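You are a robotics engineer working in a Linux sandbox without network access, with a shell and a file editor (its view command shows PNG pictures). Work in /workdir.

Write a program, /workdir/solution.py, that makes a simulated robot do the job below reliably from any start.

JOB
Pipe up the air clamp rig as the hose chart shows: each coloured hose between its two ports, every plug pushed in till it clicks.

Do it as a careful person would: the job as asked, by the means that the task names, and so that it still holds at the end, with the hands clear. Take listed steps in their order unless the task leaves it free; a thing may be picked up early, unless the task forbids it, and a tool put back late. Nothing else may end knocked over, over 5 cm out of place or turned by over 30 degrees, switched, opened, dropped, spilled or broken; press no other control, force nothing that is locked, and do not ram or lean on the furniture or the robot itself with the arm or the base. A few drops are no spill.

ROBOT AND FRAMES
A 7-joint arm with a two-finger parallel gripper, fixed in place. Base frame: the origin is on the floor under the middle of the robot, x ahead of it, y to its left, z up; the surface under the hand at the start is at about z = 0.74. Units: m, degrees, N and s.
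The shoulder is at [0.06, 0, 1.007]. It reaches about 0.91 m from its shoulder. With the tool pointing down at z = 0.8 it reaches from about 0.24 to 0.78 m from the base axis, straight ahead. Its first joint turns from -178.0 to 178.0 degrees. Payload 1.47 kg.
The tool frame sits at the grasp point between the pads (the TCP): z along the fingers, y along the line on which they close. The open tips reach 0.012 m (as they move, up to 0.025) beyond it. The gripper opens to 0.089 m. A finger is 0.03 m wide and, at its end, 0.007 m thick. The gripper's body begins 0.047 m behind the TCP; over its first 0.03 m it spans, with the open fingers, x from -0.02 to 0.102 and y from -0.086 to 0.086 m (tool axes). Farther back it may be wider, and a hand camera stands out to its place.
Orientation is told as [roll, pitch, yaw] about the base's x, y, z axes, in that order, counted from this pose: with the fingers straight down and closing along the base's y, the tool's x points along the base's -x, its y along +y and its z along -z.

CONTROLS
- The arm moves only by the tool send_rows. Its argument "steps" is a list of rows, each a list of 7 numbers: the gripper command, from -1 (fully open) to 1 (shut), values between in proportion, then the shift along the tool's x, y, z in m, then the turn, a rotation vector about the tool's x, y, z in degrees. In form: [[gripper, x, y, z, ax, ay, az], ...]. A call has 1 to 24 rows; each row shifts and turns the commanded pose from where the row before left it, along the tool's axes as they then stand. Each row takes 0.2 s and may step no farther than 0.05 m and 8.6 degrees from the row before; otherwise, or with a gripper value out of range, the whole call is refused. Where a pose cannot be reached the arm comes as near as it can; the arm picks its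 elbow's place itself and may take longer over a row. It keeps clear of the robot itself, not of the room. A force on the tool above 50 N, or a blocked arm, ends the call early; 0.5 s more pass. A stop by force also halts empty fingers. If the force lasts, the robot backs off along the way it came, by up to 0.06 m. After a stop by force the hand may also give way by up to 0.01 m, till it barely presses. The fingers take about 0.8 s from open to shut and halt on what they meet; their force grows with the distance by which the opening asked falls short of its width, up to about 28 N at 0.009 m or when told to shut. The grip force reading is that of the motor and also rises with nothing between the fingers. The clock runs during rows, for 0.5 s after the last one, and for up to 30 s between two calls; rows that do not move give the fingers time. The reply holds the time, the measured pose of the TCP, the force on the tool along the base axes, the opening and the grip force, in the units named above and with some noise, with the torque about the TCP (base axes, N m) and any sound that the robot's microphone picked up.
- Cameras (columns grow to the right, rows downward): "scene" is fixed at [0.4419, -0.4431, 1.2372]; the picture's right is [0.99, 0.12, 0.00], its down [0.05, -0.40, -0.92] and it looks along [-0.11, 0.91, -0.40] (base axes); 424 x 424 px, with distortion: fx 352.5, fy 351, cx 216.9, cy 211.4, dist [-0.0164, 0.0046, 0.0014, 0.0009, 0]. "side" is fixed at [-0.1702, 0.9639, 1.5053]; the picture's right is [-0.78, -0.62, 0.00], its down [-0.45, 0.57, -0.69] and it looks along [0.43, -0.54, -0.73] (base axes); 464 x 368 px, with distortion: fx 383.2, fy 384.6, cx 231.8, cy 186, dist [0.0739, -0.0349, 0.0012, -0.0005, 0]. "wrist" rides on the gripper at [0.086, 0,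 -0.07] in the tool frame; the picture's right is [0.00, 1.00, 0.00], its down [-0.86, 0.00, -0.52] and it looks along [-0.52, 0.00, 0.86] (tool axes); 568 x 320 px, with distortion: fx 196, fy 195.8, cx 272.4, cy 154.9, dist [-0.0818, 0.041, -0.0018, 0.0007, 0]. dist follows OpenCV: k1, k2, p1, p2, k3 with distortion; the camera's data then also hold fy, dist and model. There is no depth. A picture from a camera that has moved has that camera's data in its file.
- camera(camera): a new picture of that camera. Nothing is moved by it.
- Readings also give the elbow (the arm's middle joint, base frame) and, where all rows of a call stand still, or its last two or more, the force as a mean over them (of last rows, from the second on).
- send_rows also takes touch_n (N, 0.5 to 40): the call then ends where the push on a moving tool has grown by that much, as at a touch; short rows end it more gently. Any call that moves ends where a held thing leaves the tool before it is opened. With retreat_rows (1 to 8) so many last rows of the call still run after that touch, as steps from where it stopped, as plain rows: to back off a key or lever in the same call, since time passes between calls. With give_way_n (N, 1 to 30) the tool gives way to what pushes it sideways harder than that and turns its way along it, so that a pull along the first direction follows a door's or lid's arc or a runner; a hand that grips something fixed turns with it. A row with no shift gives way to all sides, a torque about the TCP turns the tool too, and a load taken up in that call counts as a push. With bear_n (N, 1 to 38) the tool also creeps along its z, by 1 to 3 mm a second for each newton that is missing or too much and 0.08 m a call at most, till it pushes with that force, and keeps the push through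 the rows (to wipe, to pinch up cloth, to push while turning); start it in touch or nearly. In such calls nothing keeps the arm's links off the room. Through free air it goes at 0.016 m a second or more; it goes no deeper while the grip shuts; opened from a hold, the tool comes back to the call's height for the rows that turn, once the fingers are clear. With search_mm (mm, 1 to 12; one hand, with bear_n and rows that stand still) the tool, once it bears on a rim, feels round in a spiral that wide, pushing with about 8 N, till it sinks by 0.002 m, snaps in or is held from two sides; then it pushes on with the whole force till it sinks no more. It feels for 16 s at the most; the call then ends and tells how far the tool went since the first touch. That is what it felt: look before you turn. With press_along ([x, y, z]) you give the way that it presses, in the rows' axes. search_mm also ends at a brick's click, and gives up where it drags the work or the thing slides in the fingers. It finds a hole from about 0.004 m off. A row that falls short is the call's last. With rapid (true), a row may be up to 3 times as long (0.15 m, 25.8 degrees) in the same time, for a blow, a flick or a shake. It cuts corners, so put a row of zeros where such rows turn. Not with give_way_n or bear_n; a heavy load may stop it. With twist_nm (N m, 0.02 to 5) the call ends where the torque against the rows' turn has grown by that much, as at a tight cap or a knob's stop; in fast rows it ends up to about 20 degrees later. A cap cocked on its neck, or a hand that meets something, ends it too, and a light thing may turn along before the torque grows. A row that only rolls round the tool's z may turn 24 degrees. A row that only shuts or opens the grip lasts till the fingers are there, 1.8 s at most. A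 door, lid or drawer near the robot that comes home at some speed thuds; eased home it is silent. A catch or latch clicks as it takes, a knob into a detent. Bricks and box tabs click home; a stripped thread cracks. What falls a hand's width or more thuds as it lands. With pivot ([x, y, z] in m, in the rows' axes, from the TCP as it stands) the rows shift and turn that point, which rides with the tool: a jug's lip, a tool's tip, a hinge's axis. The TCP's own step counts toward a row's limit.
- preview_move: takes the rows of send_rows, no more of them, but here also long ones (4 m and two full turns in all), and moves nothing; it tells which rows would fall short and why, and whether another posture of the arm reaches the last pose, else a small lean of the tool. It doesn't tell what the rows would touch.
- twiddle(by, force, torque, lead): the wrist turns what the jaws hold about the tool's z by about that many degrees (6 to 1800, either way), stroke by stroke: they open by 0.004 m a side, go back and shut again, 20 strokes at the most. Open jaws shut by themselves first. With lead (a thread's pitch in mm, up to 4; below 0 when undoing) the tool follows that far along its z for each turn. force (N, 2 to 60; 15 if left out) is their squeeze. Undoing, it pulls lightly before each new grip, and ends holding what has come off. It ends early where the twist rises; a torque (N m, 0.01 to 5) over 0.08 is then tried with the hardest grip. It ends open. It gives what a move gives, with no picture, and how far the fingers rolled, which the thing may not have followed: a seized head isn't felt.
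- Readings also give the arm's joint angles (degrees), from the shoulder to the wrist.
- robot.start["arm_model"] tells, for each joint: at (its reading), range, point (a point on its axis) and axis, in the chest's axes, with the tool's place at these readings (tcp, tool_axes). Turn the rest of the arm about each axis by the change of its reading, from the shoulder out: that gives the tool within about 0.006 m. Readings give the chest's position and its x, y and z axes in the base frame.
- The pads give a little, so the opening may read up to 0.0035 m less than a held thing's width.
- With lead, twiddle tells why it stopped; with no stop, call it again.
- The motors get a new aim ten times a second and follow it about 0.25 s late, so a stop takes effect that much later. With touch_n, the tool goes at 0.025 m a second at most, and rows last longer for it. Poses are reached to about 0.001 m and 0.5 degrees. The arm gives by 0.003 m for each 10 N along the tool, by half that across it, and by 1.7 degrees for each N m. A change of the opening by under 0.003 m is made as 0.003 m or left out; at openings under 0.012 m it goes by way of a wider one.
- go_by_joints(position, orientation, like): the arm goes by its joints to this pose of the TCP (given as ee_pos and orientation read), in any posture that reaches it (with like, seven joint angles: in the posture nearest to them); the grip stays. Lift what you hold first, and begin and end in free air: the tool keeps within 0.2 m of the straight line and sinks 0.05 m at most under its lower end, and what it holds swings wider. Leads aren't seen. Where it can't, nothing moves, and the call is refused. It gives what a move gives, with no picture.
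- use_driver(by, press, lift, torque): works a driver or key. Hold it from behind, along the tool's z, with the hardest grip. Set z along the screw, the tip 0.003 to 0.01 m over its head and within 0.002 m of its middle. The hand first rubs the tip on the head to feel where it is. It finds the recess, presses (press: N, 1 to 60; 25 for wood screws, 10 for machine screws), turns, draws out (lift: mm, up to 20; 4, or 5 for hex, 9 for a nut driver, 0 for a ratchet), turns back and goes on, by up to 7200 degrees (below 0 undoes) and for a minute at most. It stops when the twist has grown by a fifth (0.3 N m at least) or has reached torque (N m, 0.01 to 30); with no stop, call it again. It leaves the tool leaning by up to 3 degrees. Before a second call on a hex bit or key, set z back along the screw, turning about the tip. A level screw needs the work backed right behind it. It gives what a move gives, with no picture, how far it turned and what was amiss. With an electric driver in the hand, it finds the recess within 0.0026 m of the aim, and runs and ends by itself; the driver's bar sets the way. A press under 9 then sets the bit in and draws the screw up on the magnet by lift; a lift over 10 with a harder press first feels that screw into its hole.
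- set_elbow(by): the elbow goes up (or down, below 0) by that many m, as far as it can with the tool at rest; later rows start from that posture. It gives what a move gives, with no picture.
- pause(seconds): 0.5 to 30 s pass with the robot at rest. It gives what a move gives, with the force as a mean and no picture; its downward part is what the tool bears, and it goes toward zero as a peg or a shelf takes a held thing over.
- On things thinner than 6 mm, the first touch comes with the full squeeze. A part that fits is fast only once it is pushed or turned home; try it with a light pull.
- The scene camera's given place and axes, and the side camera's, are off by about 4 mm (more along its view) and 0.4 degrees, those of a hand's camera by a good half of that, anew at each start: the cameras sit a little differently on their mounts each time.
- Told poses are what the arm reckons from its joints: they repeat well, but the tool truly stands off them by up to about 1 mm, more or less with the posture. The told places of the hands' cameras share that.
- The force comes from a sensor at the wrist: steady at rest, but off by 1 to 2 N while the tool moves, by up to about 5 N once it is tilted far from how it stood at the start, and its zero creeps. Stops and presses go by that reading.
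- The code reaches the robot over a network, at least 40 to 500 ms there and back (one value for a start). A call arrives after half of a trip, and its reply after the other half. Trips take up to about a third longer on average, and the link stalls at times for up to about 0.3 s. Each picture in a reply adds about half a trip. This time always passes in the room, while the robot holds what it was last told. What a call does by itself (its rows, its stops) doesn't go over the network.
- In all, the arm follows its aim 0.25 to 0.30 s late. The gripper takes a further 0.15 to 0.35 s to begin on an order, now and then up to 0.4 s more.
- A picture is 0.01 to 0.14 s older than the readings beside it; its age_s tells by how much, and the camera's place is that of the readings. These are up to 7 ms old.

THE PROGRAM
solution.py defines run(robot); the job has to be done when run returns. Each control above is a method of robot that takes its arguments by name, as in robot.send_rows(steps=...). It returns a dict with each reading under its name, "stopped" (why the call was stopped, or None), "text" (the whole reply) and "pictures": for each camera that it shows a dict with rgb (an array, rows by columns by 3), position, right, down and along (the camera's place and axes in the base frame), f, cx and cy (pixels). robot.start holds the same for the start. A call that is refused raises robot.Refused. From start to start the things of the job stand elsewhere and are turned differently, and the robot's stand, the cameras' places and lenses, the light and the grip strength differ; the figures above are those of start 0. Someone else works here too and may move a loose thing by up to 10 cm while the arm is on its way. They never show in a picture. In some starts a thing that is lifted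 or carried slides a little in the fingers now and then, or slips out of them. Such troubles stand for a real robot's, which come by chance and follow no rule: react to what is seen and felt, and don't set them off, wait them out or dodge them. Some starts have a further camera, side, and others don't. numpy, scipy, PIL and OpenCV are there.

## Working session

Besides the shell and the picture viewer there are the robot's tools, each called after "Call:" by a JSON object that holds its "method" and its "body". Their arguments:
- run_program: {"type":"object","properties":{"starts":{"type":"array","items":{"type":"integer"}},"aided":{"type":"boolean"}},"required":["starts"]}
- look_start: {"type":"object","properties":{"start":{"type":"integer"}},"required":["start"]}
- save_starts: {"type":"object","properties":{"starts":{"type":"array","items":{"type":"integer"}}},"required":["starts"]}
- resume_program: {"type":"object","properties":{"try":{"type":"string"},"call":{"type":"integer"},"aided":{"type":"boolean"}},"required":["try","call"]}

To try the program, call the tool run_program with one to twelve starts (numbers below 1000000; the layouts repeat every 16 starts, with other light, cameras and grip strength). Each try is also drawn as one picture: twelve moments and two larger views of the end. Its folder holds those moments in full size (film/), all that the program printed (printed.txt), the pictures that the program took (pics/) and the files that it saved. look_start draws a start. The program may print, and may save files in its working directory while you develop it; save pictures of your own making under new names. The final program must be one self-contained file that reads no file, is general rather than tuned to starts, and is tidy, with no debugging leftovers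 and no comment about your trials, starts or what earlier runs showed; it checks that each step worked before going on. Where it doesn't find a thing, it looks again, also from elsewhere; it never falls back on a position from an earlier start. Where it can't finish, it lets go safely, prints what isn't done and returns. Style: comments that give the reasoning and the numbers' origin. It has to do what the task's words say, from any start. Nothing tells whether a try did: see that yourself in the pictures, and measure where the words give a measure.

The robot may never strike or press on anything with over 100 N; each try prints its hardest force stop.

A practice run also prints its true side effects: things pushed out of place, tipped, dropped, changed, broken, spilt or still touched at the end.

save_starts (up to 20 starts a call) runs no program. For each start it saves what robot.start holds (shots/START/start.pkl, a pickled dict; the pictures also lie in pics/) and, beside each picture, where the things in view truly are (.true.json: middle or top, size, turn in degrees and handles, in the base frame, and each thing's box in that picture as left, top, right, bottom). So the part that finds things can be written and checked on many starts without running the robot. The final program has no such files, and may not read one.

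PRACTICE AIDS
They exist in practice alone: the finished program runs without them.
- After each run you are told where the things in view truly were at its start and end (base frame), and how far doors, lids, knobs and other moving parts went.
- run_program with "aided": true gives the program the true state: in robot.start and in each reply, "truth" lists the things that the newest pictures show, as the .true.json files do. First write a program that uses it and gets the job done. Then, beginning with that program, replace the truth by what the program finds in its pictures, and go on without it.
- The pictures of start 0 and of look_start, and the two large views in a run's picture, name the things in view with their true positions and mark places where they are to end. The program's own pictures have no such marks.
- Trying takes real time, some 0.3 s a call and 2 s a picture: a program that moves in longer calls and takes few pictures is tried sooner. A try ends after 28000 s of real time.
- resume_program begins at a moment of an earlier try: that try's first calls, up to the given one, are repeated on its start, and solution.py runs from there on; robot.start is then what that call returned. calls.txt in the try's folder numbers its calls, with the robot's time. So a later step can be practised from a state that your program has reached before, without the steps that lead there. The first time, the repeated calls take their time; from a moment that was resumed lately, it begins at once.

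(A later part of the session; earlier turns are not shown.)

```bash
cd /workdir; cat src/60_job.py
```

```text
# ---------------------------------------------------------------------------------- the job

class Job:
    def __init__(self, robot):
        self.robot = robot
        self.arm = Arm(robot)
        self.mount = np.zeros(6)
        self.rig = None
        self.chart = {}  # port: colour, as it should be
        self.filled = {}  # port: colour, where a plug is in the bore
        self.clicked = set()  # those of them that are home
        self.tried = []  # where grasps have failed
        self.idle = 0  # rounds since the last click
        self.dice = np.random.default_rng(0)
        self.rest = None  # where to lay down what the hand holds

    def look(self):
        return View(self.robot.camera(camera="wrist")["pictures"]["wrist"], self.arm, self.mount)

    def travel(self, pos, yaw, pitch=0.0):
        """Goes to a place in free air, facing as near to yaw as is easy."""
        arm = self.arm
        if abs(arm.reply["joint angles"][4]) > 8.0:
            arm.straighten(arm.yaw)
        arm.move(pos, arm.easy_yaw(pos, yaw), pitch=pitch)

    def look_from(self, pos, yaw, pitch=0.0):
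        self.travel(pos, yaw + 360.0 * self.arm.winding, pitch)
        return self.look()

    def find_rig(self):
        """Sweeps round the robot, from where the hand stands, till the row of collars shows."""
        first = self.arm.azimuth(self.arm.pos)
        spots = []
        for radius, height in ((0.44, 0.27), (0.52, 0.24), (0.34, 0.30)):
            for turn in (0, -25, 25, -50, 50, -80, 80):
                azimuth = float(np.clip(first + turn, -130.0, 130.0))
                pos = self.arm.shoulder * [1, 1, 0] + radius * heading(azimuth)
                view = self.look_from(pos + (BENCH_ABOUT + height) * UP, azimuth)
                spots += collar_spots(view, BENCH_ABOUT + PORT_HEIGHT)
                rig, met = match_rig(spots, BENCH_ABOUT)
                if met.sum() >= 8:
                    return rig
        raise GiveUp("the rig was not found")

    def calibrate(self):
        """Fits the rig and the camera's mount to the bores, seen from near at several angles.
        True if they are met to within a pixel."""
        rig, sightings = self.rig, []
        stations = ((0.27, -0.10, 0, 0), (0.12, -0.10, 0, 0), (0.10, -0.09, -40, 0),
                    (0.0, -0.09, 0, 12), (-0.03, -0.09, 0, -15), (-0.10, -0.09, -35, 0),
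                    (-0.25, -0.09, 25, 0), (-0.22, -0.10, 0, 0))
        for along, inward, turn, pitch in stations:
            view = self.look_from(rig.point(along, inward, 0.125), rig.yaw + turn, pitch)
            for port, mouth in enumerate(rig.ports):
                if unit(mouth - view.pos) @ rig.inward > 0.5:
                    pixel = find_bore(view, rig, port, 0.014)
                    if pixel is not None:
                        sightings.append((view, port, pixel))
        self.arm.shift(0.1 * UP)
        self.cal=len(sightings)
        if len(sightings) < 15:
            return False
        self.rig, self.mount, miss = fit_rig(rig, sightings)
        self.cal=len(sightings),miss
        return miss < 1.0

    def find_chart(self):
        """Reads the chart behind the rig, from more places till two readings agree."""
        rig, readings = self.rig, []
        for along, inward, up in ((0.0, 0.0, 0.3), (0.06, 0.03, 0.3), (-0.07, 0.0, 0.28),
                                  (0.13, 0.0, 0.3), (0.03, -0.06, 0.28), (-0.14, 0.02, 0.31),
                                  (0.2, 0.02, 0.31), (0.0, 0.05, 0.32)):
            reading = read_chart(self.look_from(rig.point(along, inward, up), rig.yaw, -42.0), rig)
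            if reading is not None and reading in readings:
                return dict(enumerate(reading))
            readings.append(reading)
        raise GiveUp("the chart can't be read")

    def survey(self, earlier=()):
        """Looks over the bench from two rows of places; from two others if given earlier views."""
        rig, arm = self.rig, self.arm
        if earlier:
            stations = [(along, -0.25, 0.2) for along in (-0.42, -0.22, 0.0, 0.22, 0.44)]
            stations += [(along, -0.09, 0.17) for along in (0.44, 0.29, 0.15, 0.0, -0.15, -0.32)]
        else:
            stations = [(along, -0.16, 0.17) for along in (-0.32, -0.16, 0.0, 0.16, 0.32)]
            stations += [(along, -0.05, 0.15) for along in (0.36, 0.22, 0.07, -0.08, -0.24)]
        first = np.argmin([np.linalg.norm(rig.point(*place) - arm.pos) for place in stations])
        views = list(earlier) + [self.look_from(rig.point(*place), rig.yaw)
                                 for place in stations[first:] + stations[:first]]
        for port in list(self.filled):
            if sum(find_bore(view, rig, port, 0.003) is not None for view in views) > 1:
                print(f"The {self.filled.pop(port)} plug is not in {PORT_NAMES[port]}.")
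                self.clicked.discard(port)
        return Scene(views, rig, arm, self.chart, self.filled)

    def hover(self, grasp, winding):
        """Brings the hand over a grasp in that winding, well above the rig. Returns its yaw."""
        rig, arm = self.rig, self.arm
        yaw = grasp.yaw + 360.0 * winding
        if abs(yaw - arm.yaw) > 150.0:
            # A large turn of the hand is made where its camera sweeps clear of the chart.
            place = rig.point(np.clip(rig.local(grasp.pos)[0], -0.2, 0.3), -0.12, 0.2)
            self.travel(place, arm.yaw)
            arm.straighten(np.clip(yaw, arm.azimuth(place) - 335.0, arm.azimuth(place) - 25.0))
        over = grasp.pos * [1, 1, 0] + (rig.bench + 0.15) * UP - 0.03 * heading(yaw)
        azimuth, radius = arm.azimuth(over), np.linalg.norm((over - arm.shoulder)[:2])
        if yaw > azimuth - 12.0 and radius < 0.53:
            # This near, the upper arm leans back, and a swing to the right would run joint 1
            # into its stop. Begun farther out, the swing takes the elbow round the front.
            outside = over + (0.53 - radius) * heading(azimuth)
            self.travel(outside, yaw)
            arm.move(outside, azimuth + 10.0)
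            arm.move(over, yaw, grasp.roll)
        else:
            self.travel(over, yaw)
        return yaw

    def look_closely(self, scene, plug, grasp, yaw):
        """Fits a plug anew from three places close over it."""
        ahead, aside = heading(yaw), heading(yaw + 90.0)
        places = [plug.pos + 0.04 * side * aside - 0.025 * ahead + 0.1 * UP for side in (1, -1)]
        places.append(plug.pos - 0.005 * ahead + 0.085 * UP)
        height = max(scene.headroom(plug.colour, place, places[2], (yaw, yaw)) for place in places)
        views = []
        for place in places:
            self.arm.move(np.r_[place[:2], max(place[2], height)], yaw, grasp.roll, grasp.pitch)
            views.append(self.look())
        found, met = plug.fitted(views, self.rig)
        self.close=(found,met)
        if met < 0.55 or np.linalg.norm(found.pos - plug.pos) > 0.008:
            raise Setback(f"the {plug.colour} plug is not where it was")
        return found

    def take(self, grasp, yaw):
        """Comes down on a grasp along the fingers, shuts them and checks what they hold."""
        arm = self.arm
        arm.set_gap(grasp.gap)
        above = max(arm.pos[2] - grasp.pos[2], 0.04) / -grasp.down[2]
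        pose = (yaw, grasp.roll, grasp.pitch)
        if not arm.move(grasp.entry - above * grasp.down, *pose):
            raise Setback("the arm doesn't reach the grasp")
        arm.move(grasp.entry, *pose, touch_n=5)
        # The tips may stop on the bench itself, but a tube under them leaves them 5 mm short.
        if np.linalg.norm(arm.pos - grasp.entry) > 0.0025:
            raise Setback("something is under the fingers")
        if np.any(grasp.entry != grasp.pos):
            if not arm.move(np.r_[grasp.pos[:2], arm.pos[2]], *pose, touch_n=6):
                raise Setback("something is behind the fingers")
        arm.set_gap(0.0)
        if not grasp.width - 0.003 < arm.gap < grasp.width + 0.0015:
            raise Setback(f"the fingers shut to {1000 * arm.gap:.1f} mm")
        self.rest = (grasp.pos - 0.008 * grasp.down, *pose)

    def carry(self, pos, *pose):
        """Moves with a hose in hand, gently enough to notice if it catches or slips out."""
        width = self.arm.gap
        there = self.arm.move(pos, *pose, touch_n=5)
        if self.arm.gap < width - 0.003:
            self.rest = None
            raise Setback("the hose slipped out")
        if not there:
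            raise Setback("the hose has caught on something" if self.arm.reply["stopped"]
                          else "the arm can't carry it there")

    def let_go(self):
        """Lays down what the hand holds, opens it and lifts it clear."""
        arm = self.arm
        if self.rest is not None:
            pos, *pose = self.rest
            height = max(arm.pos[2], pos[2])
            if self.rig.local(arm.pos)[1] > -0.06 and arm.pos[2] > pos[2] + 0.01:
                arm.shift(-0.02 * self.rig.inward, touch_n=8)
            if arm.move(np.r_[pos[:2], height], *pose, touch_n=5):
                arm.move(pos, *pose, touch_n=5)
            else:
                arm.shift((pos[2] - arm.pos[2]) * UP, touch_n=5)
        self.rest = None
        arm.set_gap(0.024)
        arm.shift(-0.05 * arm.axes[:, 2], step=0.02)
        along, inward, up = self.rig.local(arm.pos)
        arm.move(self.rig.point(along, min(inward, -0.05), max(up, 0.15)), arm.yaw)

    def push(self, tare, first, enough):
        """Pushes towards a port in steps till it clicks, the force is 41 N or enough(force) says
        so. Returns the tool's pose at the end, and then takes the force off.

        The arm gives by 0.4 mm a newton, and nearly as much sideways and down, which would jam
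        the stem. So each step yields to the force across the bore, and adds as much to the aim's
        lead across it as the 5 N of that step will bend the arm."""
        arm, inward = self.arm, self.rig.inward
        across = np.eye(3) - np.outer(inward, inward)
        arm.heard, aim, step = "", arm.pos, first * inward
        self.pushlog=[]
        while arm.nudge(step):
            aim, force = aim + step, arm.force - tare
            push = -force @ inward
            self.pushlog.append((round(float(self.rig.local(arm.pos)[1])*1e3,1),f"{push:.0f}({force@self.rig.along:.0f},{force[2]:.0f})"))
            if arm.clicked or push > 41.0 or enough(push):
                step = arm.pos - aim
                break
            step = (min(0.003, (45.0 - push) * 0.0004) * inward
                    + across @ (0.0005 * force + 5.0 / max(push, 15.0) * (aim - arm.pos)))
        else:
            step = -0.003 * inward
        pose = arm.pos, arm.axes
        arm.nudge(step)
        return pose

    def bring(self, scene, plug, hold, port, yaw, roll):
        """Carries the held plug in front of its port and measures there how it lies in the
        fingers. Returns the place of the port's mouth."""
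        rig, arm, mouth = self.rig, self.arm, self.rig.ports[port]
        pose = (yaw, roll, hold.pitch)
        # A tip that lies under the rig has to come out backwards before it can rise.
        under = rig.local(plug.pos + TIP * plug.axis)[1] + 0.006
        if under > 0.0:
            back = min(under / max(plug.axis @ rig.inward, 0.5), 0.06) * heading(plug.yaw)
            self.carry(arm.pos - back + 0.003 * UP, arm.yaw, arm.roll, arm.pitch)
        # From one of these places to the next, what lies behind the tip moves by some 12 pixels.
        places = [hold.aim(mouth - back * rig.inward + up * UP, pose, rig.inward)
                  for back, up in ((0.07, 0.006), (0.043, 0.0), (0.024, 0.0))]
        height = max(places[0][2], scene.headroom(plug.colour, arm.pos, places[0], (arm.yaw, yaw)))
        self.carry(np.r_[arm.pos[:2], height], arm.yaw, arm.roll, arm.pitch)
        self.carry(np.r_[places[0][:2], height], *pose)
        views = []
        for place in places:
            self.carry(place, *pose)
            views.append(self.look())
        if not hold.see(views):
            raise Setback("the plug's nut doesn't show in front of the fingers")
        if hold.rise > hold.pitch + 6.0:
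            raise Setback("the plug has pivoted in the fingers")
        # Seen from here, the bore also corrects the arm's own error. Its height rests as much
        # on the camera's mount as on that, so half of the change is taken.
        bore = find_bore(views[-1], rig, port, 0.004)
        if bore is None:
            return mouth
        return mouth + (views[-1].on_plane(bore, mouth, rig.inward) - mouth) * [1.0, 1.0, 0.5]

    def plug_in(self, hold, mouth, yaw, roll):
        """Feels the held plug into the bore before it and pushes it on; True if it clicks.

        In a bore the tip is 7 mm deep before the force is 15 N, and home at 14 mm. Past 17 mm
        the plug is sliding back in the fingers, which would soon meet the collar."""
        arm, inward = self.arm, self.rig.inward
        pose = (yaw, roll, hold.pitch)

        def depth():
            return (arm.pos + arm.axes @ tip - mouth) @ inward

        for _ in range(10):
            # The aim is 0.4 mm high, as the first newtons of the push bend the arm down.
            self.carry(hold.aim(mouth - 0.005 * inward + 0.0004 * UP, pose, inward), *pose)
            tip, tare = hold.best_tip(arm.axes, inward), arm.force
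            pressed = self.push(tare, 0.01, lambda force: (
                depth() > 0.017 or (force > 15.0 and depth() < 0.0055)))
            self.poked(locals())
            if arm.clicked or depth() > 0.015:
                return arm.clicked
            if depth() < 0.0055:
                # A stem that has jammed early in its bore holds on against a light pull.
                arm.nudge(-0.003 * inward)
                if (arm.force - tare) @ inward < 3.0:
                    hold.missed(*pressed, mouth, inward)
                    arm.nudge(-0.003 * inward)
                    continue
            # With the load off, the wrist has straightened, and the stem goes in more easily.
            self.push(tare, 0.003, lambda force: depth() > 0.017)
            self.poked(locals())
            return arm.clicked
        raise Setback("the plug doesn't find the bore")

    def poked(self,l): pass

    def pipe(self, scene, plug, port, grasp, route):
        """Takes one plug to its port."""
        winding = route[1]
        plug = self.look_closely(scene, plug, grasp, self.hover(grasp, winding))
        _, grasp, route = scene.plug_grasp(plug, port)
        if grasp is None or route[1] != winding:
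            raise Setback(f"the {plug.colour} plug can't be taken as planned")
        self.take(grasp, grasp.yaw + 360.0 * winding)
        hold, yaw, roll = Hold(plug, self.arm), self.rig.yaw + 360.0 * winding, route[2]
        mouth = self.bring(scene, plug, hold, port, yaw, roll)
        self.filled[port] = plug.colour
        clicked = self.plug_in(hold, mouth, yaw, roll)
        self.rest = None
        self.note(port, clicked)

    def press_home(self, scene, port):
        """Pushes on a plug that is in its bore but hasn't clicked. The fingers close loosely
        round the tube and bear on the sleeve's back, so that nothing can slide."""
        rig, arm = self.rig, self.arm
        _, winding, roll = scene.route(None, port)
        # Home, the sleeve's taper ends 32 mm before the mouth; out by 14 mm, it is still clear
        # of pads that are 30 mm wide.
        grasp = Grasp(rig, rig.ports[port] - 0.063 * rig.inward - 0.004 * UP, 0.004, rig.yaw,
                      0.011, roll)
        pose = (self.hover(grasp, winding), roll)
        arm.set_gap(grasp.gap)
        arm.move(grasp.pos - 0.06 * grasp.down, *pose)
        if not arm.move(grasp.pos, *pose, touch_n=5):
            raise Setback(f"something is in the way at {PORT_NAMES[port]}")
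        arm.set_gap(grasp.width)
        pos, _ = self.push(arm.force, 0.003, lambda force: rig.local(arm.pos)[1] > -0.043)
        self.poked(locals())
        # With the plug home, the taper stops the TCP 46 mm before the mouth; short of its catch,
        # 51 mm before it. So one whose click went unheard is known as well.
        self.note(port, arm.clicked or -0.048 < rig.local(pos)[1] < -0.043)

    def note(self, port, clicked):
        if not clicked:
            raise Setback(f"no click at {PORT_NAMES[port]}")
        self.clicked.add(port)
        self.idle = -1
        print(f"The {self.chart[port]} hose has clicked into {PORT_NAMES[port]}.")

    def draw(self, grasp, shift, turn, winding):
        """Takes a hose and draws it along: at the shift's height, or else low enough for its
        plug to pass under others."""
        yaw, lean = self.hover(grasp, winding), (grasp.roll, grasp.pitch)
        self.take(grasp, yaw)
        self.rest = None
        self.carry(grasp.pos + (shift[2] + 0.006) * UP, yaw, *lean)
        self.carry(grasp.pos + shift + 0.006 * UP, yaw + turn, *lean)
        if shift[2] > 0.0:
            self.arm.shift(-0.7 * shift[2] * UP, touch_n=3)

    def options(self, scene):
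        """All that could be done next, as (cost, place of the hold, function that does it). What
        only moves a hose comes second, and is worked out only if nothing cheap takes one home."""
        ways = [(0.0, self.rig.ports[port], self.press_home, scene, port)
                for port in self.filled if port not in self.clicked]
        draws = []
        for end in filter(None, map(scene.last_seen, scene.lacks)):
            off_bench = self.rig.local(end.pos)[1] < -0.26
            draws.append((25.0, scene.fetches(end) if off_bench else scene.shifts(end)))
        for plug in itertools.chain(*scene.loose.values()):
            port = scene.port_for(plug)
            later = scene.aftermath(plug, port)
            draws.append((later + 15.0, scene.shifts(plug)))
            cost, grasp, route = scene.plug_grasp(plug, port)
            if grasp is not None:
                ways.append((later + cost + scene.fences(plug, port), grasp.pos, self.pipe,
                             scene, plug, port, grasp, route))
        if all(cost + self.grudge(place) > 28.0 for cost, place, *_ in ways):
            # How a hose follows is hard to foresee. The longer nothing comes of it, the more
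            # the choice is left to chance, so that it can't go round in circles.
            ways += [(extra + cost + self.dice.uniform(0.0, 3.0 * self.idle), grasp.pos, self.draw,
                      grasp, *way) for extra, some in draws for cost, grasp, *way in some]
        return [(cost + self.grudge(place), place, functools.partial(*action))
                for cost, place, *action in ways if np.isfinite(cost)]

    def choose(self, scene):
        """The cheapest option. Before a dear one, it looks from more places."""
        options = self.options(scene)
        if all(cost > (28.0 if scene.lacks else 50.0) for cost, _, _ in options):
            options = self.options(self.survey(scene.views))
        if not options:
            raise GiveUp("no hold is to be had on the remaining hoses")
        return min(options, key=lambda option: option[0])

    def grudge(self, pos):
        """The added cost of a grasp at a place where others have come to nothing."""
        return 12.0 * sum(np.linalg.norm(pos - place) < 0.015 for place in self.tried)

    def work(self):
        for _ in range(3):
            self.rig = self.find_rig()
            if self.calibrate():
                break
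        else:
            raise GiveUp("the ports can't be made out")
        self.chart = self.find_chart()
        self.arm.set_gap(0.024)
        for turn in itertools.count():
            scene = self.survey()
            if len(self.clicked) == len(self.chart):
                return
            if turn == 80 or self.idle == 25:
                raise GiveUp("more tries don't help")
            _, place, action = self.choose(scene)
            try:
                action()
            except Setback as setback:
                print(f"Trying again: {setback}.")
                self.tried.append(place)
            self.let_go()
            self.idle += 1


def run(robot):
    job = Job(robot)
    try:
        job.work()
        print("All hoses are piped up as the chart shows.")
    except (GiveUp, robot.Refused) as reason:
        missing = [name for port, name in enumerate(PORT_NAMES) if port not in job.clicked]
        print(f"Not finished: {reason}. Still to be plugged: {', '.join(missing)}.")
        if job.arm.grip > 0.8:
            job.let_go()
    job.arm.shift(0.08 * UP)
```

```bash
cd /workdir; cat src/57_scene.py
```

```text
# ------------------------------------------------------------------------------- the planning

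CROWDED = 4.0  # mm of hose in the hand's way; a tube across one finger's tip makes 12


def hindrance(crowding):
    return crowding + 30.0 * (crowding >= CROWDED)


class Scene:
    """What a round of pictures shows, and which holds are to be had in it."""

    def __init__(self, views, rig, arm, chart, filled):
        self.views, self.rig, self.arm = views, rig, arm
        self.clouds = carve(views, rig)
        self.lines = {colour: centre_line(cloud) for colour, cloud in self.clouds.items()}
        homes = rig.ports - NUT_FRONT * rig.inward
        self.solid = np.vstack([rig.skin()] + [
            homes[port] + lattice((-0.0075, 0.0075, -0.016, 0.016, -0.006, 0.006), 6) @ rig.axes
            for port in filled])
        self.ports, self.free, self.ends, self.loose = {}, {}, {}, {}
        for colour in COLOURS:
            self.ports[colour] = [port for port in chart if chart[port] == colour]
            free = self.free[colour] = [port for port in self.ports[colour] if port not in filled]
            self.ends[colour] = [homes[port] for port in self.ports[colour] if port in filled]
            plugs = find_plugs(colour, self.clouds[colour], views, rig) if free else []
            self.loose[colour] = [self.unwound(plug) for plug in plugs if all(
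                np.linalg.norm(plug.pos - homes[port]) > 0.018 for port in filled)][:len(free)]
        self.lacks = [name for name in COLOURS if len(self.loose[name]) < len(self.free[name])]

    def side(self, colour):
        """1 if a hose has yet to reach the right one of its ports, -1 the left one, 0 both."""
        return sum(1 if port == max(self.ports[colour]) else -1 for port in self.free[colour])

    def unwound(self, plug):
        """Counts a plug's yaw so that turning it to face the rig bends its hose into a plain U."""
        usual = self.rig.yaw - 90.0 * self.side(plug.colour)
        plug.yaw = usual + wrap(plug.yaw - usual)
        return plug

    def known(self, colour):
        return [plug.pos for plug in self.loose[colour]] + self.ends[colour]

    def last_seen(self, colour):
        """A stand-in for a plug that doesn't show, or None: the far end of its hose's line."""
        line = self.lines[colour]
        if len(line) < 10:
            return None
        # Gaps of up to 40 mm, as under another hose, are bridged, though at three times their width.
        steps = distance_matrix(line, line)
        steps = np.where(steps < 0.01, steps, 3.0 * steps) * (steps < 0.04)
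        start = np.linalg.norm(line - (self.known(colour) + [line.mean(0)])[0], axis=1).argmin()
        along = np.nan_to_num(dijkstra(steps, indices=start), posinf=0.0)
        end, before = line[along.argmax()], line[np.abs(along - along.max() + 0.04).argmin()]
        return self.unwound(Plug(colour, end, bearing(end - before)))

    @remembered
    def others(self, colour):
        """The centre lines and loose plugs of all hoses but that one."""
        return np.vstack([points for name in COLOURS if name != colour for points in
                          [self.lines[name]] + [plug.bulk() for plug in self.loose[name]]])

    def crowding(self, grasp, hoses):
        """How many mm of hose are in a grasp's way; inf if something rigid is."""
        if np.any(grasp.distances(self.solid) < 0.002):
            return np.inf
        return 4.0 * ramp(grasp.distances(hoses) - TUBE_RADIUS, 0.001, -0.0015).sum()

    def covering(self, plug, hoses):
        """How many mm of hose lie over a plug's nose, where they would be lifted with it."""
        box = (-TIP - 0.002, 0.0, -0.007, 0.007, -1.0, -0.003)
        axes = tool_axes(plug.yaw, 0, -plug.rise)
        return 4.0 * np.sum(box_distances(hoses, plug.pos, axes, [box]) < 0)

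    def swing(self, grasp, winding):
        """The elbow's swing for a grasp and for the way down to it."""
        return max(self.arm.swing(pos, grasp.yaw + 360.0 * winding, grasp.roll, grasp.pitch)
                   for pos in (grasp.pos, grasp.pos - 0.06 * grasp.down))

    @remembered
    def port_swing(self, port, winding, roll):
        yaw = self.rig.yaw + 360.0 * winding
        pos = self.rig.ports[port] - 0.012 * self.rig.inward - 0.019 * tool_axes(yaw, roll)[:, 2]
        return self.arm.swing(pos, yaw, roll)

    def effort(self, swing, winding):
        return (swing / 15.0) ** 2 + 0.5 * (winding != self.arm.winding) if swing < 58.0 else np.inf

    def route(self, grasp, port):
        """The cost, winding and roll of the easiest way for the arm from a grasp to a port. The
        winding can't change with a hose in the hand. A roll about the plug's axis leans the
        wrist towards the shoulder, which brings far ports within reach."""
        routes = []
        for winding in (0, -1):
            pick = self.swing(grasp, winding) if grasp else 0.0
            routes += [(self.effort(max(pick, self.port_swing(port, winding, roll)), winding)
                        + abs(roll) / 15.0, winding, roll) for roll in (0.0, 15.0, -15.0)]
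        return min(routes)

    @remembered
    def plug_grasps(self, plug):
        """The ways to take a plug by its sleeve, the cheapest first: each with its cost, how many
        mm of hose it would take along on top of the plug, and the grasp."""
        own = self.lines[plug.colour]
        hoses = np.vstack([self.others(plug.colour),
                           own[np.linalg.norm(own - plug.pos, axis=1) > 0.04]])
        covering, ways = self.covering(plug, hoses), []
        # The pads are 30 mm wide: 4.5 mm behind the sleeve's middle, they hold all of it and
        # stay 6 mm short of the collar when it is home.
        for (back, ahead), slack, roll, lean in itertools.product(
                ((0.0045, 0.0), (0.01, 0.0), (0.0045, 0.01), (0.0045, 0.025)),
                (0.006, 0.003, 0.012), (0.0, 8.0, -8.0), (0.0, 5.0, 10.0)):
            pitch = float(np.clip(-plug.rise * (abs(plug.rise) > 4.0), -25.0, 0.0)) - lean
            grasp = Grasp(self.rig, plug.pos - back * plug.axis, SLEEVE_RADIUS, plug.yaw, slack,
                          roll, pitch, ahead)
            if grasp.bite > 0.0025 and -28.0 < plug.rise + pitch < 10.0:
                cost = 200 * (back - 0.0045 + ahead + abs(slack - 0.006)) + abs(roll) / 3 + lean / 4
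                ways.append((cost + hindrance(self.crowding(grasp, hoses)),
                             covering + 4.0 * grasp.enclosed(hoses), grasp))
        return sorted((way for way in ways if np.isfinite(way[0])), key=lambda way: way[0])

    def plug_grasp(self, plug, port):
        """The cost of the best grasp of a plug that is meant for a port, the grasp, its route."""
        best = (np.inf, None, None)
        for cost, taken_along, grasp in self.plug_grasps(plug):
            cost += hindrance(taken_along)
            if cost < best[0]:
                route = self.route(grasp, port)
                best = min(best, (cost + route[0], grasp, route), key=lambda way: way[0])
        return best

    def arched(self, colour, pos, margin):
        """Whether a place is inside the arch that a hose makes between its ports, widened by a
        margin. The arch is taken as two straight legs and a half circle."""
        left, right = PORT_ALONG[self.ports[colour]]
        radius = (right - left) / 2
        legs = (HOSE_LENGTH - np.pi * radius) / 2 + 0.033  # the plugs stand out by 33 mm
        along, inward, _ = self.rig.local(pos)
        return np.hypot(along - left - radius, max(-inward - legs, 0.0)) < radius + margin

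    def fenced(self, colour, plug, port):
        """Whether that arch has a plug inside and its port outside. If the plug's hose runs under
        the arch, it would be wound round it."""
        left, right = self.ports[colour]
        return self.arched(colour, plug.pos, 0.0) and not left < port < right

    def fences(self, plug, port):
        return 10.0 * sum(self.fenced(name, plug, port) for name in COLOURS if not self.free[name])

    def mates(self, plug):
        return [other for other in self.loose[plug.colour] if other is not plug]

    def aftermath(self, plug, port):
        """The cost of what taking a plug to a port leaves for later: other hoses' plugs under
        its arch, and its own hose's other plug wherever that is dragged."""
        rig, colour = self.rig, plug.colour
        cost = 4.0 * (len(self.free[colour]) - 1)  # a hose is finished before the next is begun
        for other in (other for name in COLOURS if name != colour for other in self.loose[name]):
            # The fingers need 30 mm beside a plug.
            under = self.arched(colour, other.pos, 0.03) > self.arched(colour, other.pos, -0.03)
            cost += 6.0 * (under or self.fenced(colour, other, self.port_for(other)))
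        for mate in self.mates(plug):
            # The slack U is 75 mm wide, and friction holds it anywhere from nearly shut to 210 mm
            # wide. The wider it is, the farther out its end lies and the more that points outward.
            last = sum(self.ports[colour]) - port
            side, along = np.sign(last - port), PORT_ALONG[port]
            width = np.clip(0.03 + 0.8 * side * (rig.local(mate.pos)[0] - along), 0.02, 0.21)
            pos = rig.point(along + side * width, -max(0.03, 0.6 * width - 0.01), SLEEVE_RADIUS)
            then = self.prospect(Plug(colour, pos, rig.yaw - 370.0 * side * (width - 0.075)), last)
            cost += then + 10.0 * (width < 0.04)
        return cost

    def port_for(self, plug):
        """Which of its hose's free ports a plug is for: left to left, so that no loop forms."""
        mates = self.mates(plug)
        rest = mates[0].pos if mates else self.lines[plug.colour].mean(0)
        right = np.cross(plug.axis + sum(mate.axis for mate in mates), UP)
        return self.free[plug.colour][0 if (rest - plug.pos) @ right > 0 else -1]

    @remembered
    def tube_grasps(self, colour):
        """Free grasps on a hose's tube, 12 mm apart, each facing more or less towards the rig."""
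        line, cloud, grasps = self.lines[colour], self.clouds[colour], []
        taken = np.zeros(len(line), bool)
        for k, point in enumerate(line):
            if taken[k] or any(np.linalg.norm(point - pos) < 0.031 for pos in self.known(colour)):
                continue
            away = np.linalg.norm(line - point, axis=1)
            taken |= away < 0.012
            piece = (line[away < 0.02] - line[away < 0.02].mean(0))[:, :2]
            spread, directions = np.linalg.eigh(piece.T @ piece)
            if len(piece) < 6 or spread[1] < 12 * spread[0]:
                continue
            yaw = self.rig.yaw + (bearing(directions[:, 1]) - self.rig.yaw + 90.0) % 180.0 - 90.0
            # The cloud is too tall, so the tube is taken to lie at its foot.
            foot = np.percentile(cloud[np.linalg.norm(cloud - point, axis=1) < 0.02, 2], 10)
            grasp = Grasp(self.rig, np.r_[point[:2], max(foot, self.rig.bench + TUBE_RADIUS)],
                          TUBE_RADIUS, yaw, 0.006)
            # The raised leg that leaves a seated plug can't be drawn anywhere.
            anchored = foot > self.rig.bench + 0.008 and any(
                np.all(np.abs(self.rig.axes @ (point - end)) < [0.045, 0.17, 1.0])
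                for end in self.ends[colour])
            hoses = np.vstack([self.others(colour), line[away > 0.03]])
            if not (anchored or grasp.enclosed(hoses)) and self.crowding(grasp, hoses) < CROWDED:
                grasps.append(grasp)
        return grasps

    def drawing(self, colour, grasp, shift, turn):
        """The cost of drawing a hose along by a shift and a turn, and the winding for it."""
        end = Grasp(self.rig, grasp.centre + shift, grasp.width / 2, grasp.yaw + turn, 0.0,
                    grasp.roll, grasp.pitch)
        cost, winding = min(
            (self.effort(max(self.swing(grasp, winding), self.swing(end, winding)), winding),
             winding) for winding in (0, -1))
        return cost / 2 + 0.1 * self.crowding(end, self.others(colour)), winding

    def prospect(self, plug, port):
        """What it would cost to take a plug to its port if it were laid there."""
        # It won't land just there, so the fingers get 12 mm a side to spare.
        grasp = Grasp(self.rig, plug.pos, SLEEVE_RADIUS, plug.yaw, 0.012)
        hoses = self.others(plug.colour)
        crowding = self.crowding(grasp, hoses) + self.covering(plug, hoses)
        # Without a route, it would have to be drawn once more.
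        return (min(self.route(grasp, port)[0], 20.0) + min(0.3 * crowding, 25.0)
                + self.fences(plug, port)
                + 20.0 * ramp(self.rig.distance(plug.pos + TIP * plug.axis), 0.015, 0.0))

    def strain(self, colour, hold, tail, end):
        """The cost of leaving a hose held at one place, with tail metres of it running on to its
        plug at another. It is springy: drawn out far from a seated end, its U opens and throws
        the plug off the bench."""
        depth = -self.rig.local(np.array([hold, end]))[:, 1]
        if not self.ends[colour]:
            return 200.0 * np.maximum(depth - [0.28, 0.22], 0.0).sum()
        taut = np.linalg.norm(hold - self.ends[colour][0]) - 0.75 * (HOSE_LENGTH - tail)
        return 400.0 * np.maximum(np.r_[depth - [0.23, 0.17], taut], 0.0).sum()

    def shifts(self, plug):
        """Ways to draw a plug that can't go to its port to where it can, by its sleeve or its
        tube: each with its cost, grasp, shift, turn and winding."""
        rig, colour, port = self.rig, plug.colour, self.port_for(plug)
        holds = [(2.0, grasp) for grasp in self.tube_grasps(colour)]
        if plug in self.loose[colour]:
            # A hose that is taken along springs back when the fingers open.
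            holds += [(cost + min(taken_along, 6.0), grasp)
                      for cost, taken_along, grasp in self.plug_grasps(plug)
                      if cost < 25.0 and np.isfinite(self.drawing(colour, grasp, 0.0, 0.0)[0])][:1]
        # Facing straight away from the shoulder, a plug can be taken in either winding. It is
        # turned 10 degrees past that, as its hose turns it back a little.
        facing = self.arm.azimuth(plug.pos) - plug.yaw
        facing = float(np.clip(facing + 10.0 * np.sign(facing), -70.0, 70.0))
        for cost, grasp in holds:
            lever = (plug.pos - grasp.centre) * [1, 1, 0]
            tail = np.linalg.norm(lever)
            # Held near the plug, the hose steers it. From farther back on its leg it can tow
            # or shove it, and from elsewhere at best stir it. Its spring takes some of that back.
            if tail > 0.18 or lever @ plug.axis < 0.8 * tail:
                ways, turns, follows, cost = (0, 50, -50), (0.0,), 0.4, cost + 25.0
            elif tail > 0.06:
                ways, turns, follows = (0, 25, -25, 180, 160, -160), (0.0,), 0.8
            else:
                ways, turns, follows = range(-150, 181, 30), (0.0, facing), 0.8
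            for way, far, turn in itertools.product(ways, (0.04, 0.06, 0.09), turns):
                shift = -far * heading(bearing(lever) + way)
                effort, winding = self.drawing(colour, grasp, shift, turn)
                if np.isfinite(effort):
                    pos = grasp.centre + follows * shift + tail * heading(bearing(lever) + turn)
                    pos[2] = rig.bench + SLEEVE_RADIUS
                    then = (self.prospect(Plug(colour, pos, plug.yaw + turn), port)
                            + self.strain(colour, grasp.centre + shift, tail, pos))
                    yield (cost + effort + then + 40.0 * tail + 10.0 * far + abs(way) / 60.0,
                           grasp, shift, turn, winding)

    def fetches(self, end):
        """Ways to bring back a hose that runs off the bench's front edge: its tube is lifted
        there and swung in towards its free port, so that the tail comes round in a U."""
        rig = self.rig
        side = self.side(end.colour) or np.sign(PORT_ALONG[self.port_for(end)]
                                                - rig.local(end.pos)[0])
        shift = 0.1 * rig.inward + 0.1 * side * rig.along + 0.06 * UP
        for grasp in self.tube_grasps(end.colour):
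            turn = float(np.clip(wrap(rig.yaw - 60.0 * side - end.yaw), -130.0, 130.0))
            effort, winding = self.drawing(end.colour, grasp, shift, turn)
            away = np.linalg.norm(grasp.centre - end.pos)
            yield effort + 200.0 * abs(away - 0.04), grasp, shift, turn, winding

    def headroom(self, colour, start, goal, yaws):
        """The least height of the TCP at which the hand and a held plug pass over everything
        from start to goal, by 8 mm."""
        points = np.vstack([self.solid, self.others(colour) + TUBE_RADIUS * UP])
        boxes = np.array(hand_boxes(0.03) + [(-0.037, 0.03, -0.008, 0.008, 0.0, 0.027)])
        height = self.rig.bench
        for share in np.linspace(0, 1, int(np.linalg.norm(goal - start) / 0.015) + 2):
            pos, yaw = start + share * (goal - start), yaws[0] + share * (yaws[1] - yaws[0])
            near = points_near(points, pos, 0.14)
            local = ((near - pos) @ tool_axes(yaw))[:, None, :2]
            under = np.all((local > boxes[:, 0:4:2] - 0.006) & (local < boxes[:, 1:4:2] + 0.006), -1)
            height = np.max((near[:, 2:] + boxes[:, 5] + 0.008)[under], initial=height)
        return height
```

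```bash
cd /workdir; cat src/50_hoses.py src/55_hand.py
```

```text
# -------------------------------------------------------------------------------- the hoses

CELL = 0.003
HOSE_LENGTH = 0.42
SLEEVE_RADIUS, TUBE_RADIUS = 0.0075, 0.003
# Along a plug from its sleeve's middle: the sleeve's half length, the nut's front, the tip.
SLEEVE_HALF, NUT_FRONT, TIP = 0.0095, 0.0165, 0.0305


class Plug:
    """A plug by its sleeve's middle, its heading and how far its tip rises (degrees)."""

    def __init__(self, colour, pos, yaw, rise=0.0):
        self.colour, self.pos, self.yaw, self.rise = colour, np.array(pos), yaw, rise
        self.axis = heading(yaw) * np.cos(np.radians(rise)) + UP * np.sin(np.radians(rise))

    def bulk(self):
        """Points that fill the plug out, if each is taken to be as thick as the tube."""
        across = 0.0045 * heading(self.yaw + 90.0)
        spine = self.pos + np.arange(-0.008, TIP, 0.004)[:, None] * self.axis
        return np.vstack([spine, spine[:6] + across, spine[:6] - across])

    def contour(self, view):
        """Points where the view should see the plug's colour end: the flanks of sleeve, taper
        and tube, and the near half of the front rim, which on a yellow plug is the nut's."""
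        across = unit(np.cross(self.axis, view.pos - self.pos))
        near = np.cross(across, self.axis)
        at = 0.001 * np.array([7, 3.5, 0, -3.5, -7, -14, -21, -27])[:, None]
        radius = 0.001 * np.array([7.5] * 5 + [5, 3, 3])[:, None]
        front, rim = (NUT_FRONT, 0.0065) if self.colour == "yellow" else (SLEEVE_HALF, 0.0075)
        turn = np.radians([-40, -20, 0, 20, 40])[:, None]
        # Blur into the nut makes the colour seem to lie 1.3 mm farther back than it does.
        return self.pos - 0.0013 * self.axis + np.vstack([
            at * self.axis + radius * across, at * self.axis - radius * across,
            front * self.axis + rim * (np.cos(turn) * near + np.sin(turn) * across)])

    def misses(self, views):
        """How far, in pixels, each contour point lies inside the colour; views by points."""
        return np.array([view.sample_few(view.outline(self.colour), self.contour(view))
                         for view in views])

    def shown(self, views, rig):
        """Which contour points can be seen. The rim is judged 4 mm back, as its own nut would
        pass for a yellow hose in the way."""
        back = np.r_[np.zeros(16), np.full(5, 0.004)][:, None] * self.axis
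        return np.array([view.sample_few(view.unclear(self.colour, rig),
                                         self.contour(view) - back, 1.0) for view in views]) < 0.5

    def brass(self, views):
        """How much more brass shows at the nut than as far behind the sleeve. It tells a black
        plug's front from its back, as the grey stem can pass for the tube."""
        nut = np.arange(0.011, 0.024, 0.002)[:, None] * self.axis
        front, back = (np.mean([view.sample(view.shares["yellow"], spots + 0.004 * UP).max()
                                for view in views]) for spots in (self.pos + nut, self.pos - nut))
        return 0.0 if self.colour == "yellow" else front - back

    def fitted(self, views, rig):
        """The plug whose contour best meets the colour's edges, and the share that meets them.
        A sixth unknown takes up how much blur swells the colour."""
        x = np.r_[self.pos, self.yaw, self.rise, 0.0]
        scale = np.r_[[0.001] * 3, 3.0, 3.0, 0.5]

        def plug(x):
            return Plug(self.colour, x[:3], x[3], x[4])

        def misses(step):
            y = x + step * scale
            sunk = min(y[2] - rig.bench - SLEEVE_RADIUS, 0.0)
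            return np.r_[(plug(y).misses(views) - y[5])[shown],
                         y[4] / 10.0, y[5] / 0.3, np.full(4, sunk / 0.001)]

        for softness in (1.5, 0.6):
            shown = plug(x).shown(views, rig)
            x = x + scale * least_squares(misses, np.zeros(6), loss="cauchy", f_scale=softness,
                                          max_nfev=20, ftol=1e-3).x
        met = np.abs(misses(np.zeros(6))[:-6]) < 1.0
        # Under two views' worth of points can't place a plug, so the lack counts as missed.
        return plug(x), met.sum() / max(len(met), 1.5 * shown.shape[1])


def carve(views, rig):
    """For each colour, the cells over the bench that two views or more show in that colour and
    next to none shows as bare."""
    ticks = [np.arange(*span, CELL) for span in ((-0.51, 0.56), (-0.40, 0.07), (CELL, 0.12))]
    grid = np.stack(np.meshgrid(*ticks, indexing="ij"), -1)
    local = grid.reshape(-1, 3)
    cells = rig.origin + local @ rig.axes
    votes = np.zeros((len(cells), 2, len(COLOURS)), np.float32)
    for view in views:
        clear = np.stack([1 - view.unclear(colour, rig) for colour in COLOURS], -1)
        layers = np.stack([clear * np.stack([view.shares[c] for c in COLOURS], -1), clear], -2)
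        # Farther than 0.42 m, a tube is under 3 pixels wide.
        near = np.flatnonzero(np.sum((cells - view.pos) ** 2, 1) < 0.42 ** 2)
        col, row = np.round(view.project(cells[near])).astype(int).T
        inside = (col >= 0) & (col < clear.shape[1]) & (row >= 0) & (row < clear.shape[0])
        near, col, row = near[inside], col[inside], row[inside]
        # The rig hides only what lies beyond the plane of its mouths.
        seen = ~(view.paint(rig.solids())[row, col] & (local[near, 1] > 0))
        votes[near[seen]] += layers[row[seen], col[seen]]
    # Two views can also pair one leg of a hose with the other, high over the bench.
    needed = np.where(local[:, 2] < 0.025, 1.5, 2.3)
    clouds = {}
    for k, colour in enumerate(COLOURS):
        filled = votes[:, 0, k] > np.maximum(needed, 0.65 * votes[:, 1, k])
        filled[filled] = rig.distance(cells[filled]) > CELL
        # Collars, nuts and chance meetings of rays leave specks. A piece of hose is long, and it
        # comes down to the bench or to a port.
        pieces, _ = ndimage.label(filled.reshape(grid.shape[:3]), np.ones((3, 3, 3)))
        long = [np.hypot(a.stop - a.start, b.stop - b.start) * CELL > 0.04 and c.start * CELL < 0.06
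                for a, b, c in ndimage.find_objects(pieces)]
        clouds[colour] = cells[np.array([False] + long)[pieces.ravel()]]
    return clouds


def centre_line(cloud):
    """Points along the middle of a cloud, about 4 mm apart. A cloud's own thickness says little:
    black comes out thin, and views from above leave all of them too tall."""
    squash = np.array([1.0, 1.0, 0.5])
    tree, points, line = cKDTree(cloud * squash), cloud, np.zeros((0, 3))
    for _ in range(2):
        points = [cloud[tree.query_ball_point(point * squash, 0.009)].mean(0) for point in points]
    for point in points:
        if np.all(np.linalg.norm((line - point) * squash, axis=1) > CELL):
            line = np.vstack([line, point])
    return line


def find_plugs(colour, cloud, views, rig):
    """The plugs of a colour, best first: where its cloud is thicker than a tube and a plug's
    contour fits."""
    if not len(cloud):
        return []
    radii = np.array([np.where(view.sample(view.unclear(colour, rig), cloud, 1.0) < 0.5,
                               view.sample(view.outline(colour), cloud) * view.depth(cloud)
                               / view.focal[0], np.nan) for view in views])
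    radius = np.ma.median(np.ma.masked_invalid(radii), axis=0).filled(0.0)
    found = []
    for _ in range(10):
        if radius.max() < 0.0042:
            break
        spot, hidden = cloud[radius.argmax()], np.isnan(radii[:, radius.argmax()])
        radius[np.linalg.norm(cloud - spot, axis=1) < 0.022] = 0.0
        away = np.linalg.norm([view.pos - spot for view in views], axis=1)
        near = [views[k] for k in np.lexsort((away, hidden))[:6]]
        yaw = max(range(0, 360, 15), key=lambda yaw: np.sum(
            ramp(np.abs(Plug(colour, spot, yaw).misses(near)), 3.0, 0.0)))
        plug, _ = max((Plug(colour, spot, yaw + turn).fitted(near, rig) for turn in (0, 180)),
                      key=lambda fit: fit[1] + 0.5 * fit[0].brass(near))
        plug, met = plug.fitted(near, rig)
        if met > 0.62 and np.linalg.norm(plug.pos - spot) < 0.015:
            found.append((met, plug))
    plugs = []
    for met, plug in sorted(found, key=lambda fit: -fit[0]):
        if all(np.linalg.norm(plug.pos - other.pos) > 0.022 for other in plugs):
            plugs.append(plug)
    return plugs


# --------------------------------------------------------------------------- taking hold

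def box_distances(points, pos, axes, boxes):
    """How far each point lies outside the nearest of some boxes in the tool's axes."""
    local = ((points - pos) @ axes)[:, None]
    boxes = np.array(boxes)
    return np.maximum(boxes[:, 0::2] - local, local - boxes[:, 1::2]).max(-1).min(-1)


def points_near(points, pos, reach):
    return points[np.linalg.norm((points - pos)[:, :2], axis=1) < reach]


class Grasp:
    """The hand's pose to take something round, of that radius, whose axis passes centre. The
    fingers may come down some way ahead and slide back, which brushes another hose aside."""

    def __init__(self, rig, centre, radius, yaw, slack, roll=0.0, pitch=0.0, ahead=0.0):
        self.centre, self.yaw, self.roll, self.pitch = centre, yaw, roll, pitch
        self.width, self.gap = 2 * radius, 2 * (radius + slack)
        self.axes = tool_axes(yaw, roll, pitch)
        self.down = self.axes[:, 2]
        # The tips go 9 mm past the axis, or as far as the bench lets their lowest corner.
        drop = 0.015 * abs(self.axes[2, 0]) + (self.gap / 2 + 0.007) * abs(self.axes[2, 1])
        self.bite = min(0.009, (centre[2] - rig.bench - drop - 0.2 * radius) / -self.down[2])
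        self.pos = centre + (self.bite - finger_reach(self.width)) * self.down
        self.entry = self.pos + ahead * heading(yaw)

    def distances(self, points):
        """How far points are from what the hand sweeps as it comes down, or squeezes as it shuts."""
        tip = finger_reach(self.width)
        boxes = np.array(hand_boxes(self.gap)
                         + [(-0.015, 0.015, -self.gap / 2, self.gap / 2, tip - self.bite, tip)])
        boxes[:-1, 4] = -1.0
        return box_distances(points_near(points, self.entry, 0.12), self.entry, self.axes, boxes)

    def enclosed(self, points):
        """How many points come to lie between the fingers."""
        box = (-0.015, 0.015, -self.gap / 2, self.gap / 2, -1.0, 1.0)
        return np.sum(box_distances(points, self.entry, self.axes, [box]) < 0)


def measure_nut(view):
    """The pixel of the middle of the held nut's front edge, or None, and how strongly each half
    row beyond it shows an edge across the stem. The picture's rows run across the plug."""
    col, row = view.project(view.tool_pos + view.tool_axes @ [-0.021, 0.0, 0.012])
    cols, rows = col + np.arange(-12.0, 12.1, 0.5), row + np.arange(-22.0, 42.0, 0.5)
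    patch = cv2.remap(view.balanced, *np.float32(np.meshgrid(cols, rows)), cv2.INTER_LINEAR)
    # Brass has 0.22 of this in any shade, wood 0.09 and the steel of the stem none.
    brass = (patch[..., :2].min(-1) - patch[..., 2]) / (patch.sum(-1) + 20.0)
    middle = brass[:, np.abs(cols - col) <= 3.0].mean(1)
    falls = np.flatnonzero((middle[:-1] > 0.12) & (middle[1:] <= 0.12))
    falls = [k for k in falls if 10 <= k < 80 and middle[k - 5:k - 2].min() > 0.15]
    if not falls:
        return None, None
    k = falls[0]
    weights = ramp(brass[k - 6:k - 2].mean(0), 0.12, 0.18)
    nut = np.array([weights @ cols / weights.sum(),
                    rows[k] + 0.5 * (middle[k] - 0.12) / (middle[k] - middle[k + 1])])
    logs = np.log(patch + 12.0)
    tones = np.dstack([logs.mean(-1), 2.0 * (logs[..., 0] - logs[..., 2])])
    change = np.linalg.norm(ndimage.gaussian_filter(tones, (2.5, 1, 0), order=(1, 0, 0)), axis=-1)
    return nut, change[k:k + 44, np.abs(cols - nut[0]) <= 3.0].mean(1)


class Hold:
    """How a plug may lie in the fingers, as many weighted guesses in the tool's axes.

    The pads set it straight sideways, but it can pivot and slide between them. The hand's camera
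    looks along that same plane, so pictures and touches at the port have to settle it together.
    """
    COUNT = 40000

    def __init__(self, plug, arm):
        dice = np.random.default_rng(0)
        middle = (plug.pos - arm.pos) @ arm.axes * [1, 0, 1]
        rise = np.degrees(np.arcsin(-plug.axis @ arm.axes[:, 2]))
        # Half of the guesses stay as grasped, to within the fit. The others have slid: down,
        # and tip up, the way that the hose's weight pulls.
        slid = np.arange(self.COUNT) % 2
        spread = np.where(slid[:, None], [0.002, 0.0007, 0.0025, 10.0], [0.0008, 0.0007, 0.0007, 1.5])
        noise = dice.normal(size=(self.COUNT, 4)) * spread + slid[:, None] * [0, 0, 0.0015, 7.0]
        self.weights = np.where(slid, 0.3, 0.7)
        self.middles, self.rises = middle + noise[:, :3], rise + noise[:, 3]
        cos, sin = np.cos(np.radians(self.rises)), np.sin(np.radians(self.rises))
        self.ahead = np.stack([-cos, 0 * cos, -sin], 1)
        self.above = np.stack([sin, 0 * cos, -cos], 1)
        self.tips = self.middles + TIP * self.ahead

    def weigh(self, miss, doubt):
        """Takes in a measurement, by each guess's miss in units of its noise. With the
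        likelihood doubt the measurement is nonsense."""
        self.weights = self.weights * (np.exp(-0.5 * miss ** 2) + doubt)
        self.weights /= self.weights.sum()

    def see(self, views):
        """Takes in pictures with different backgrounds; False if none shows the nut."""
        seen = [(view, *measure_nut(view)) for view in views]
        seen = [sight for sight in seen if sight[1] is not None]
        if not seen:
            return False
        view, pixel, _ = seen[-1]
        nut, tip = (view.project(view.tool_pos + points @ view.tool_axes.T) for points in (
            self.middles + NUT_FRONT * self.ahead + 0.006 * self.above,
            self.tips + 0.003 * self.above))
        self.weigh((nut[:, 0] - pixel[0]) / 1.0, 0.01)
        self.weigh((nut[:, 1] - pixel[1]) / 0.8, 0.001)
        # The stem is opaque: its end is the first edge that stays put while the background
        # moves. Its round outline makes it read 0.4 pixels short.
        same = [edge for _, other, edge in seen if abs(other[1] - pixel[1]) < 1.2]
        peaks = find_peaks(np.median(same, axis=0)[8:], height=0.05)[0]
        if len(peaks):
            length = 4.4 + 0.5 * peaks[0]
            self.length=length
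            self.weigh((tip[:, 1] - nut[:, 1] - length) / 0.7, 0.02 if len(same) > 1 else 0.1)
        self.nut=pixel
        return True

    @property
    def rise(self):
        return np.average(self.rises, weights=self.weights)

    @property
    def pitch(self):
        """The hand's pitch that levels the plug. Beyond 6 degrees it would lean on the rig."""
        return float(np.clip(self.rise, -28.0, 6.0))

    def aim(self, target, pose, inward):
        """The place of the TCP that, in a pose (yaw, roll, pitch), puts the tip at a target."""
        axes = tool_axes(*pose)
        return target - axes @ self.best_tip(axes, inward)

    def best_tip(self, axes, inward):
        """The place of the tip that, aimed at a bore, gets in for the most guesses."""
        across = np.cross(inward, UP)
        frame = np.array([across, UP, inward]) @ axes
        tips = self.tips @ frame.T
        mean = np.average(tips, axis=0, weights=self.weights)
        ticks = np.arange(-0.0101, 0.0102, 0.0002)
        chance = np.histogram2d(*(tips - mean)[:, :2].T, bins=ticks, weights=self.weights)[0]
        best = np.unravel_index(ndimage.gaussian_filter(chance, 4.0).argmax(), chance.shape)
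        return (mean + np.r_[ticks[list(best)] + 0.0001, 0.0]) @ frame

    def missed(self, pos, axes, mouth, inward):
        """Takes in that, in this pose, the tip rested on the collar's face and not in its bore."""
        tips = pos + self.tips @ axes.T - mouth
        depth = tips @ inward
        # Pressed with 15 N, the pads give by 1.2 mm; the bore's chamfer takes 1.2 mm as well.
        self.weigh((depth - 0.0012) / 0.0007, 0.02)
        off = np.linalg.norm(tips - depth[:, None] * inward, axis=1)
        self.weights *= 0.03 + ramp(off, 0.0008, 0.0018)
```

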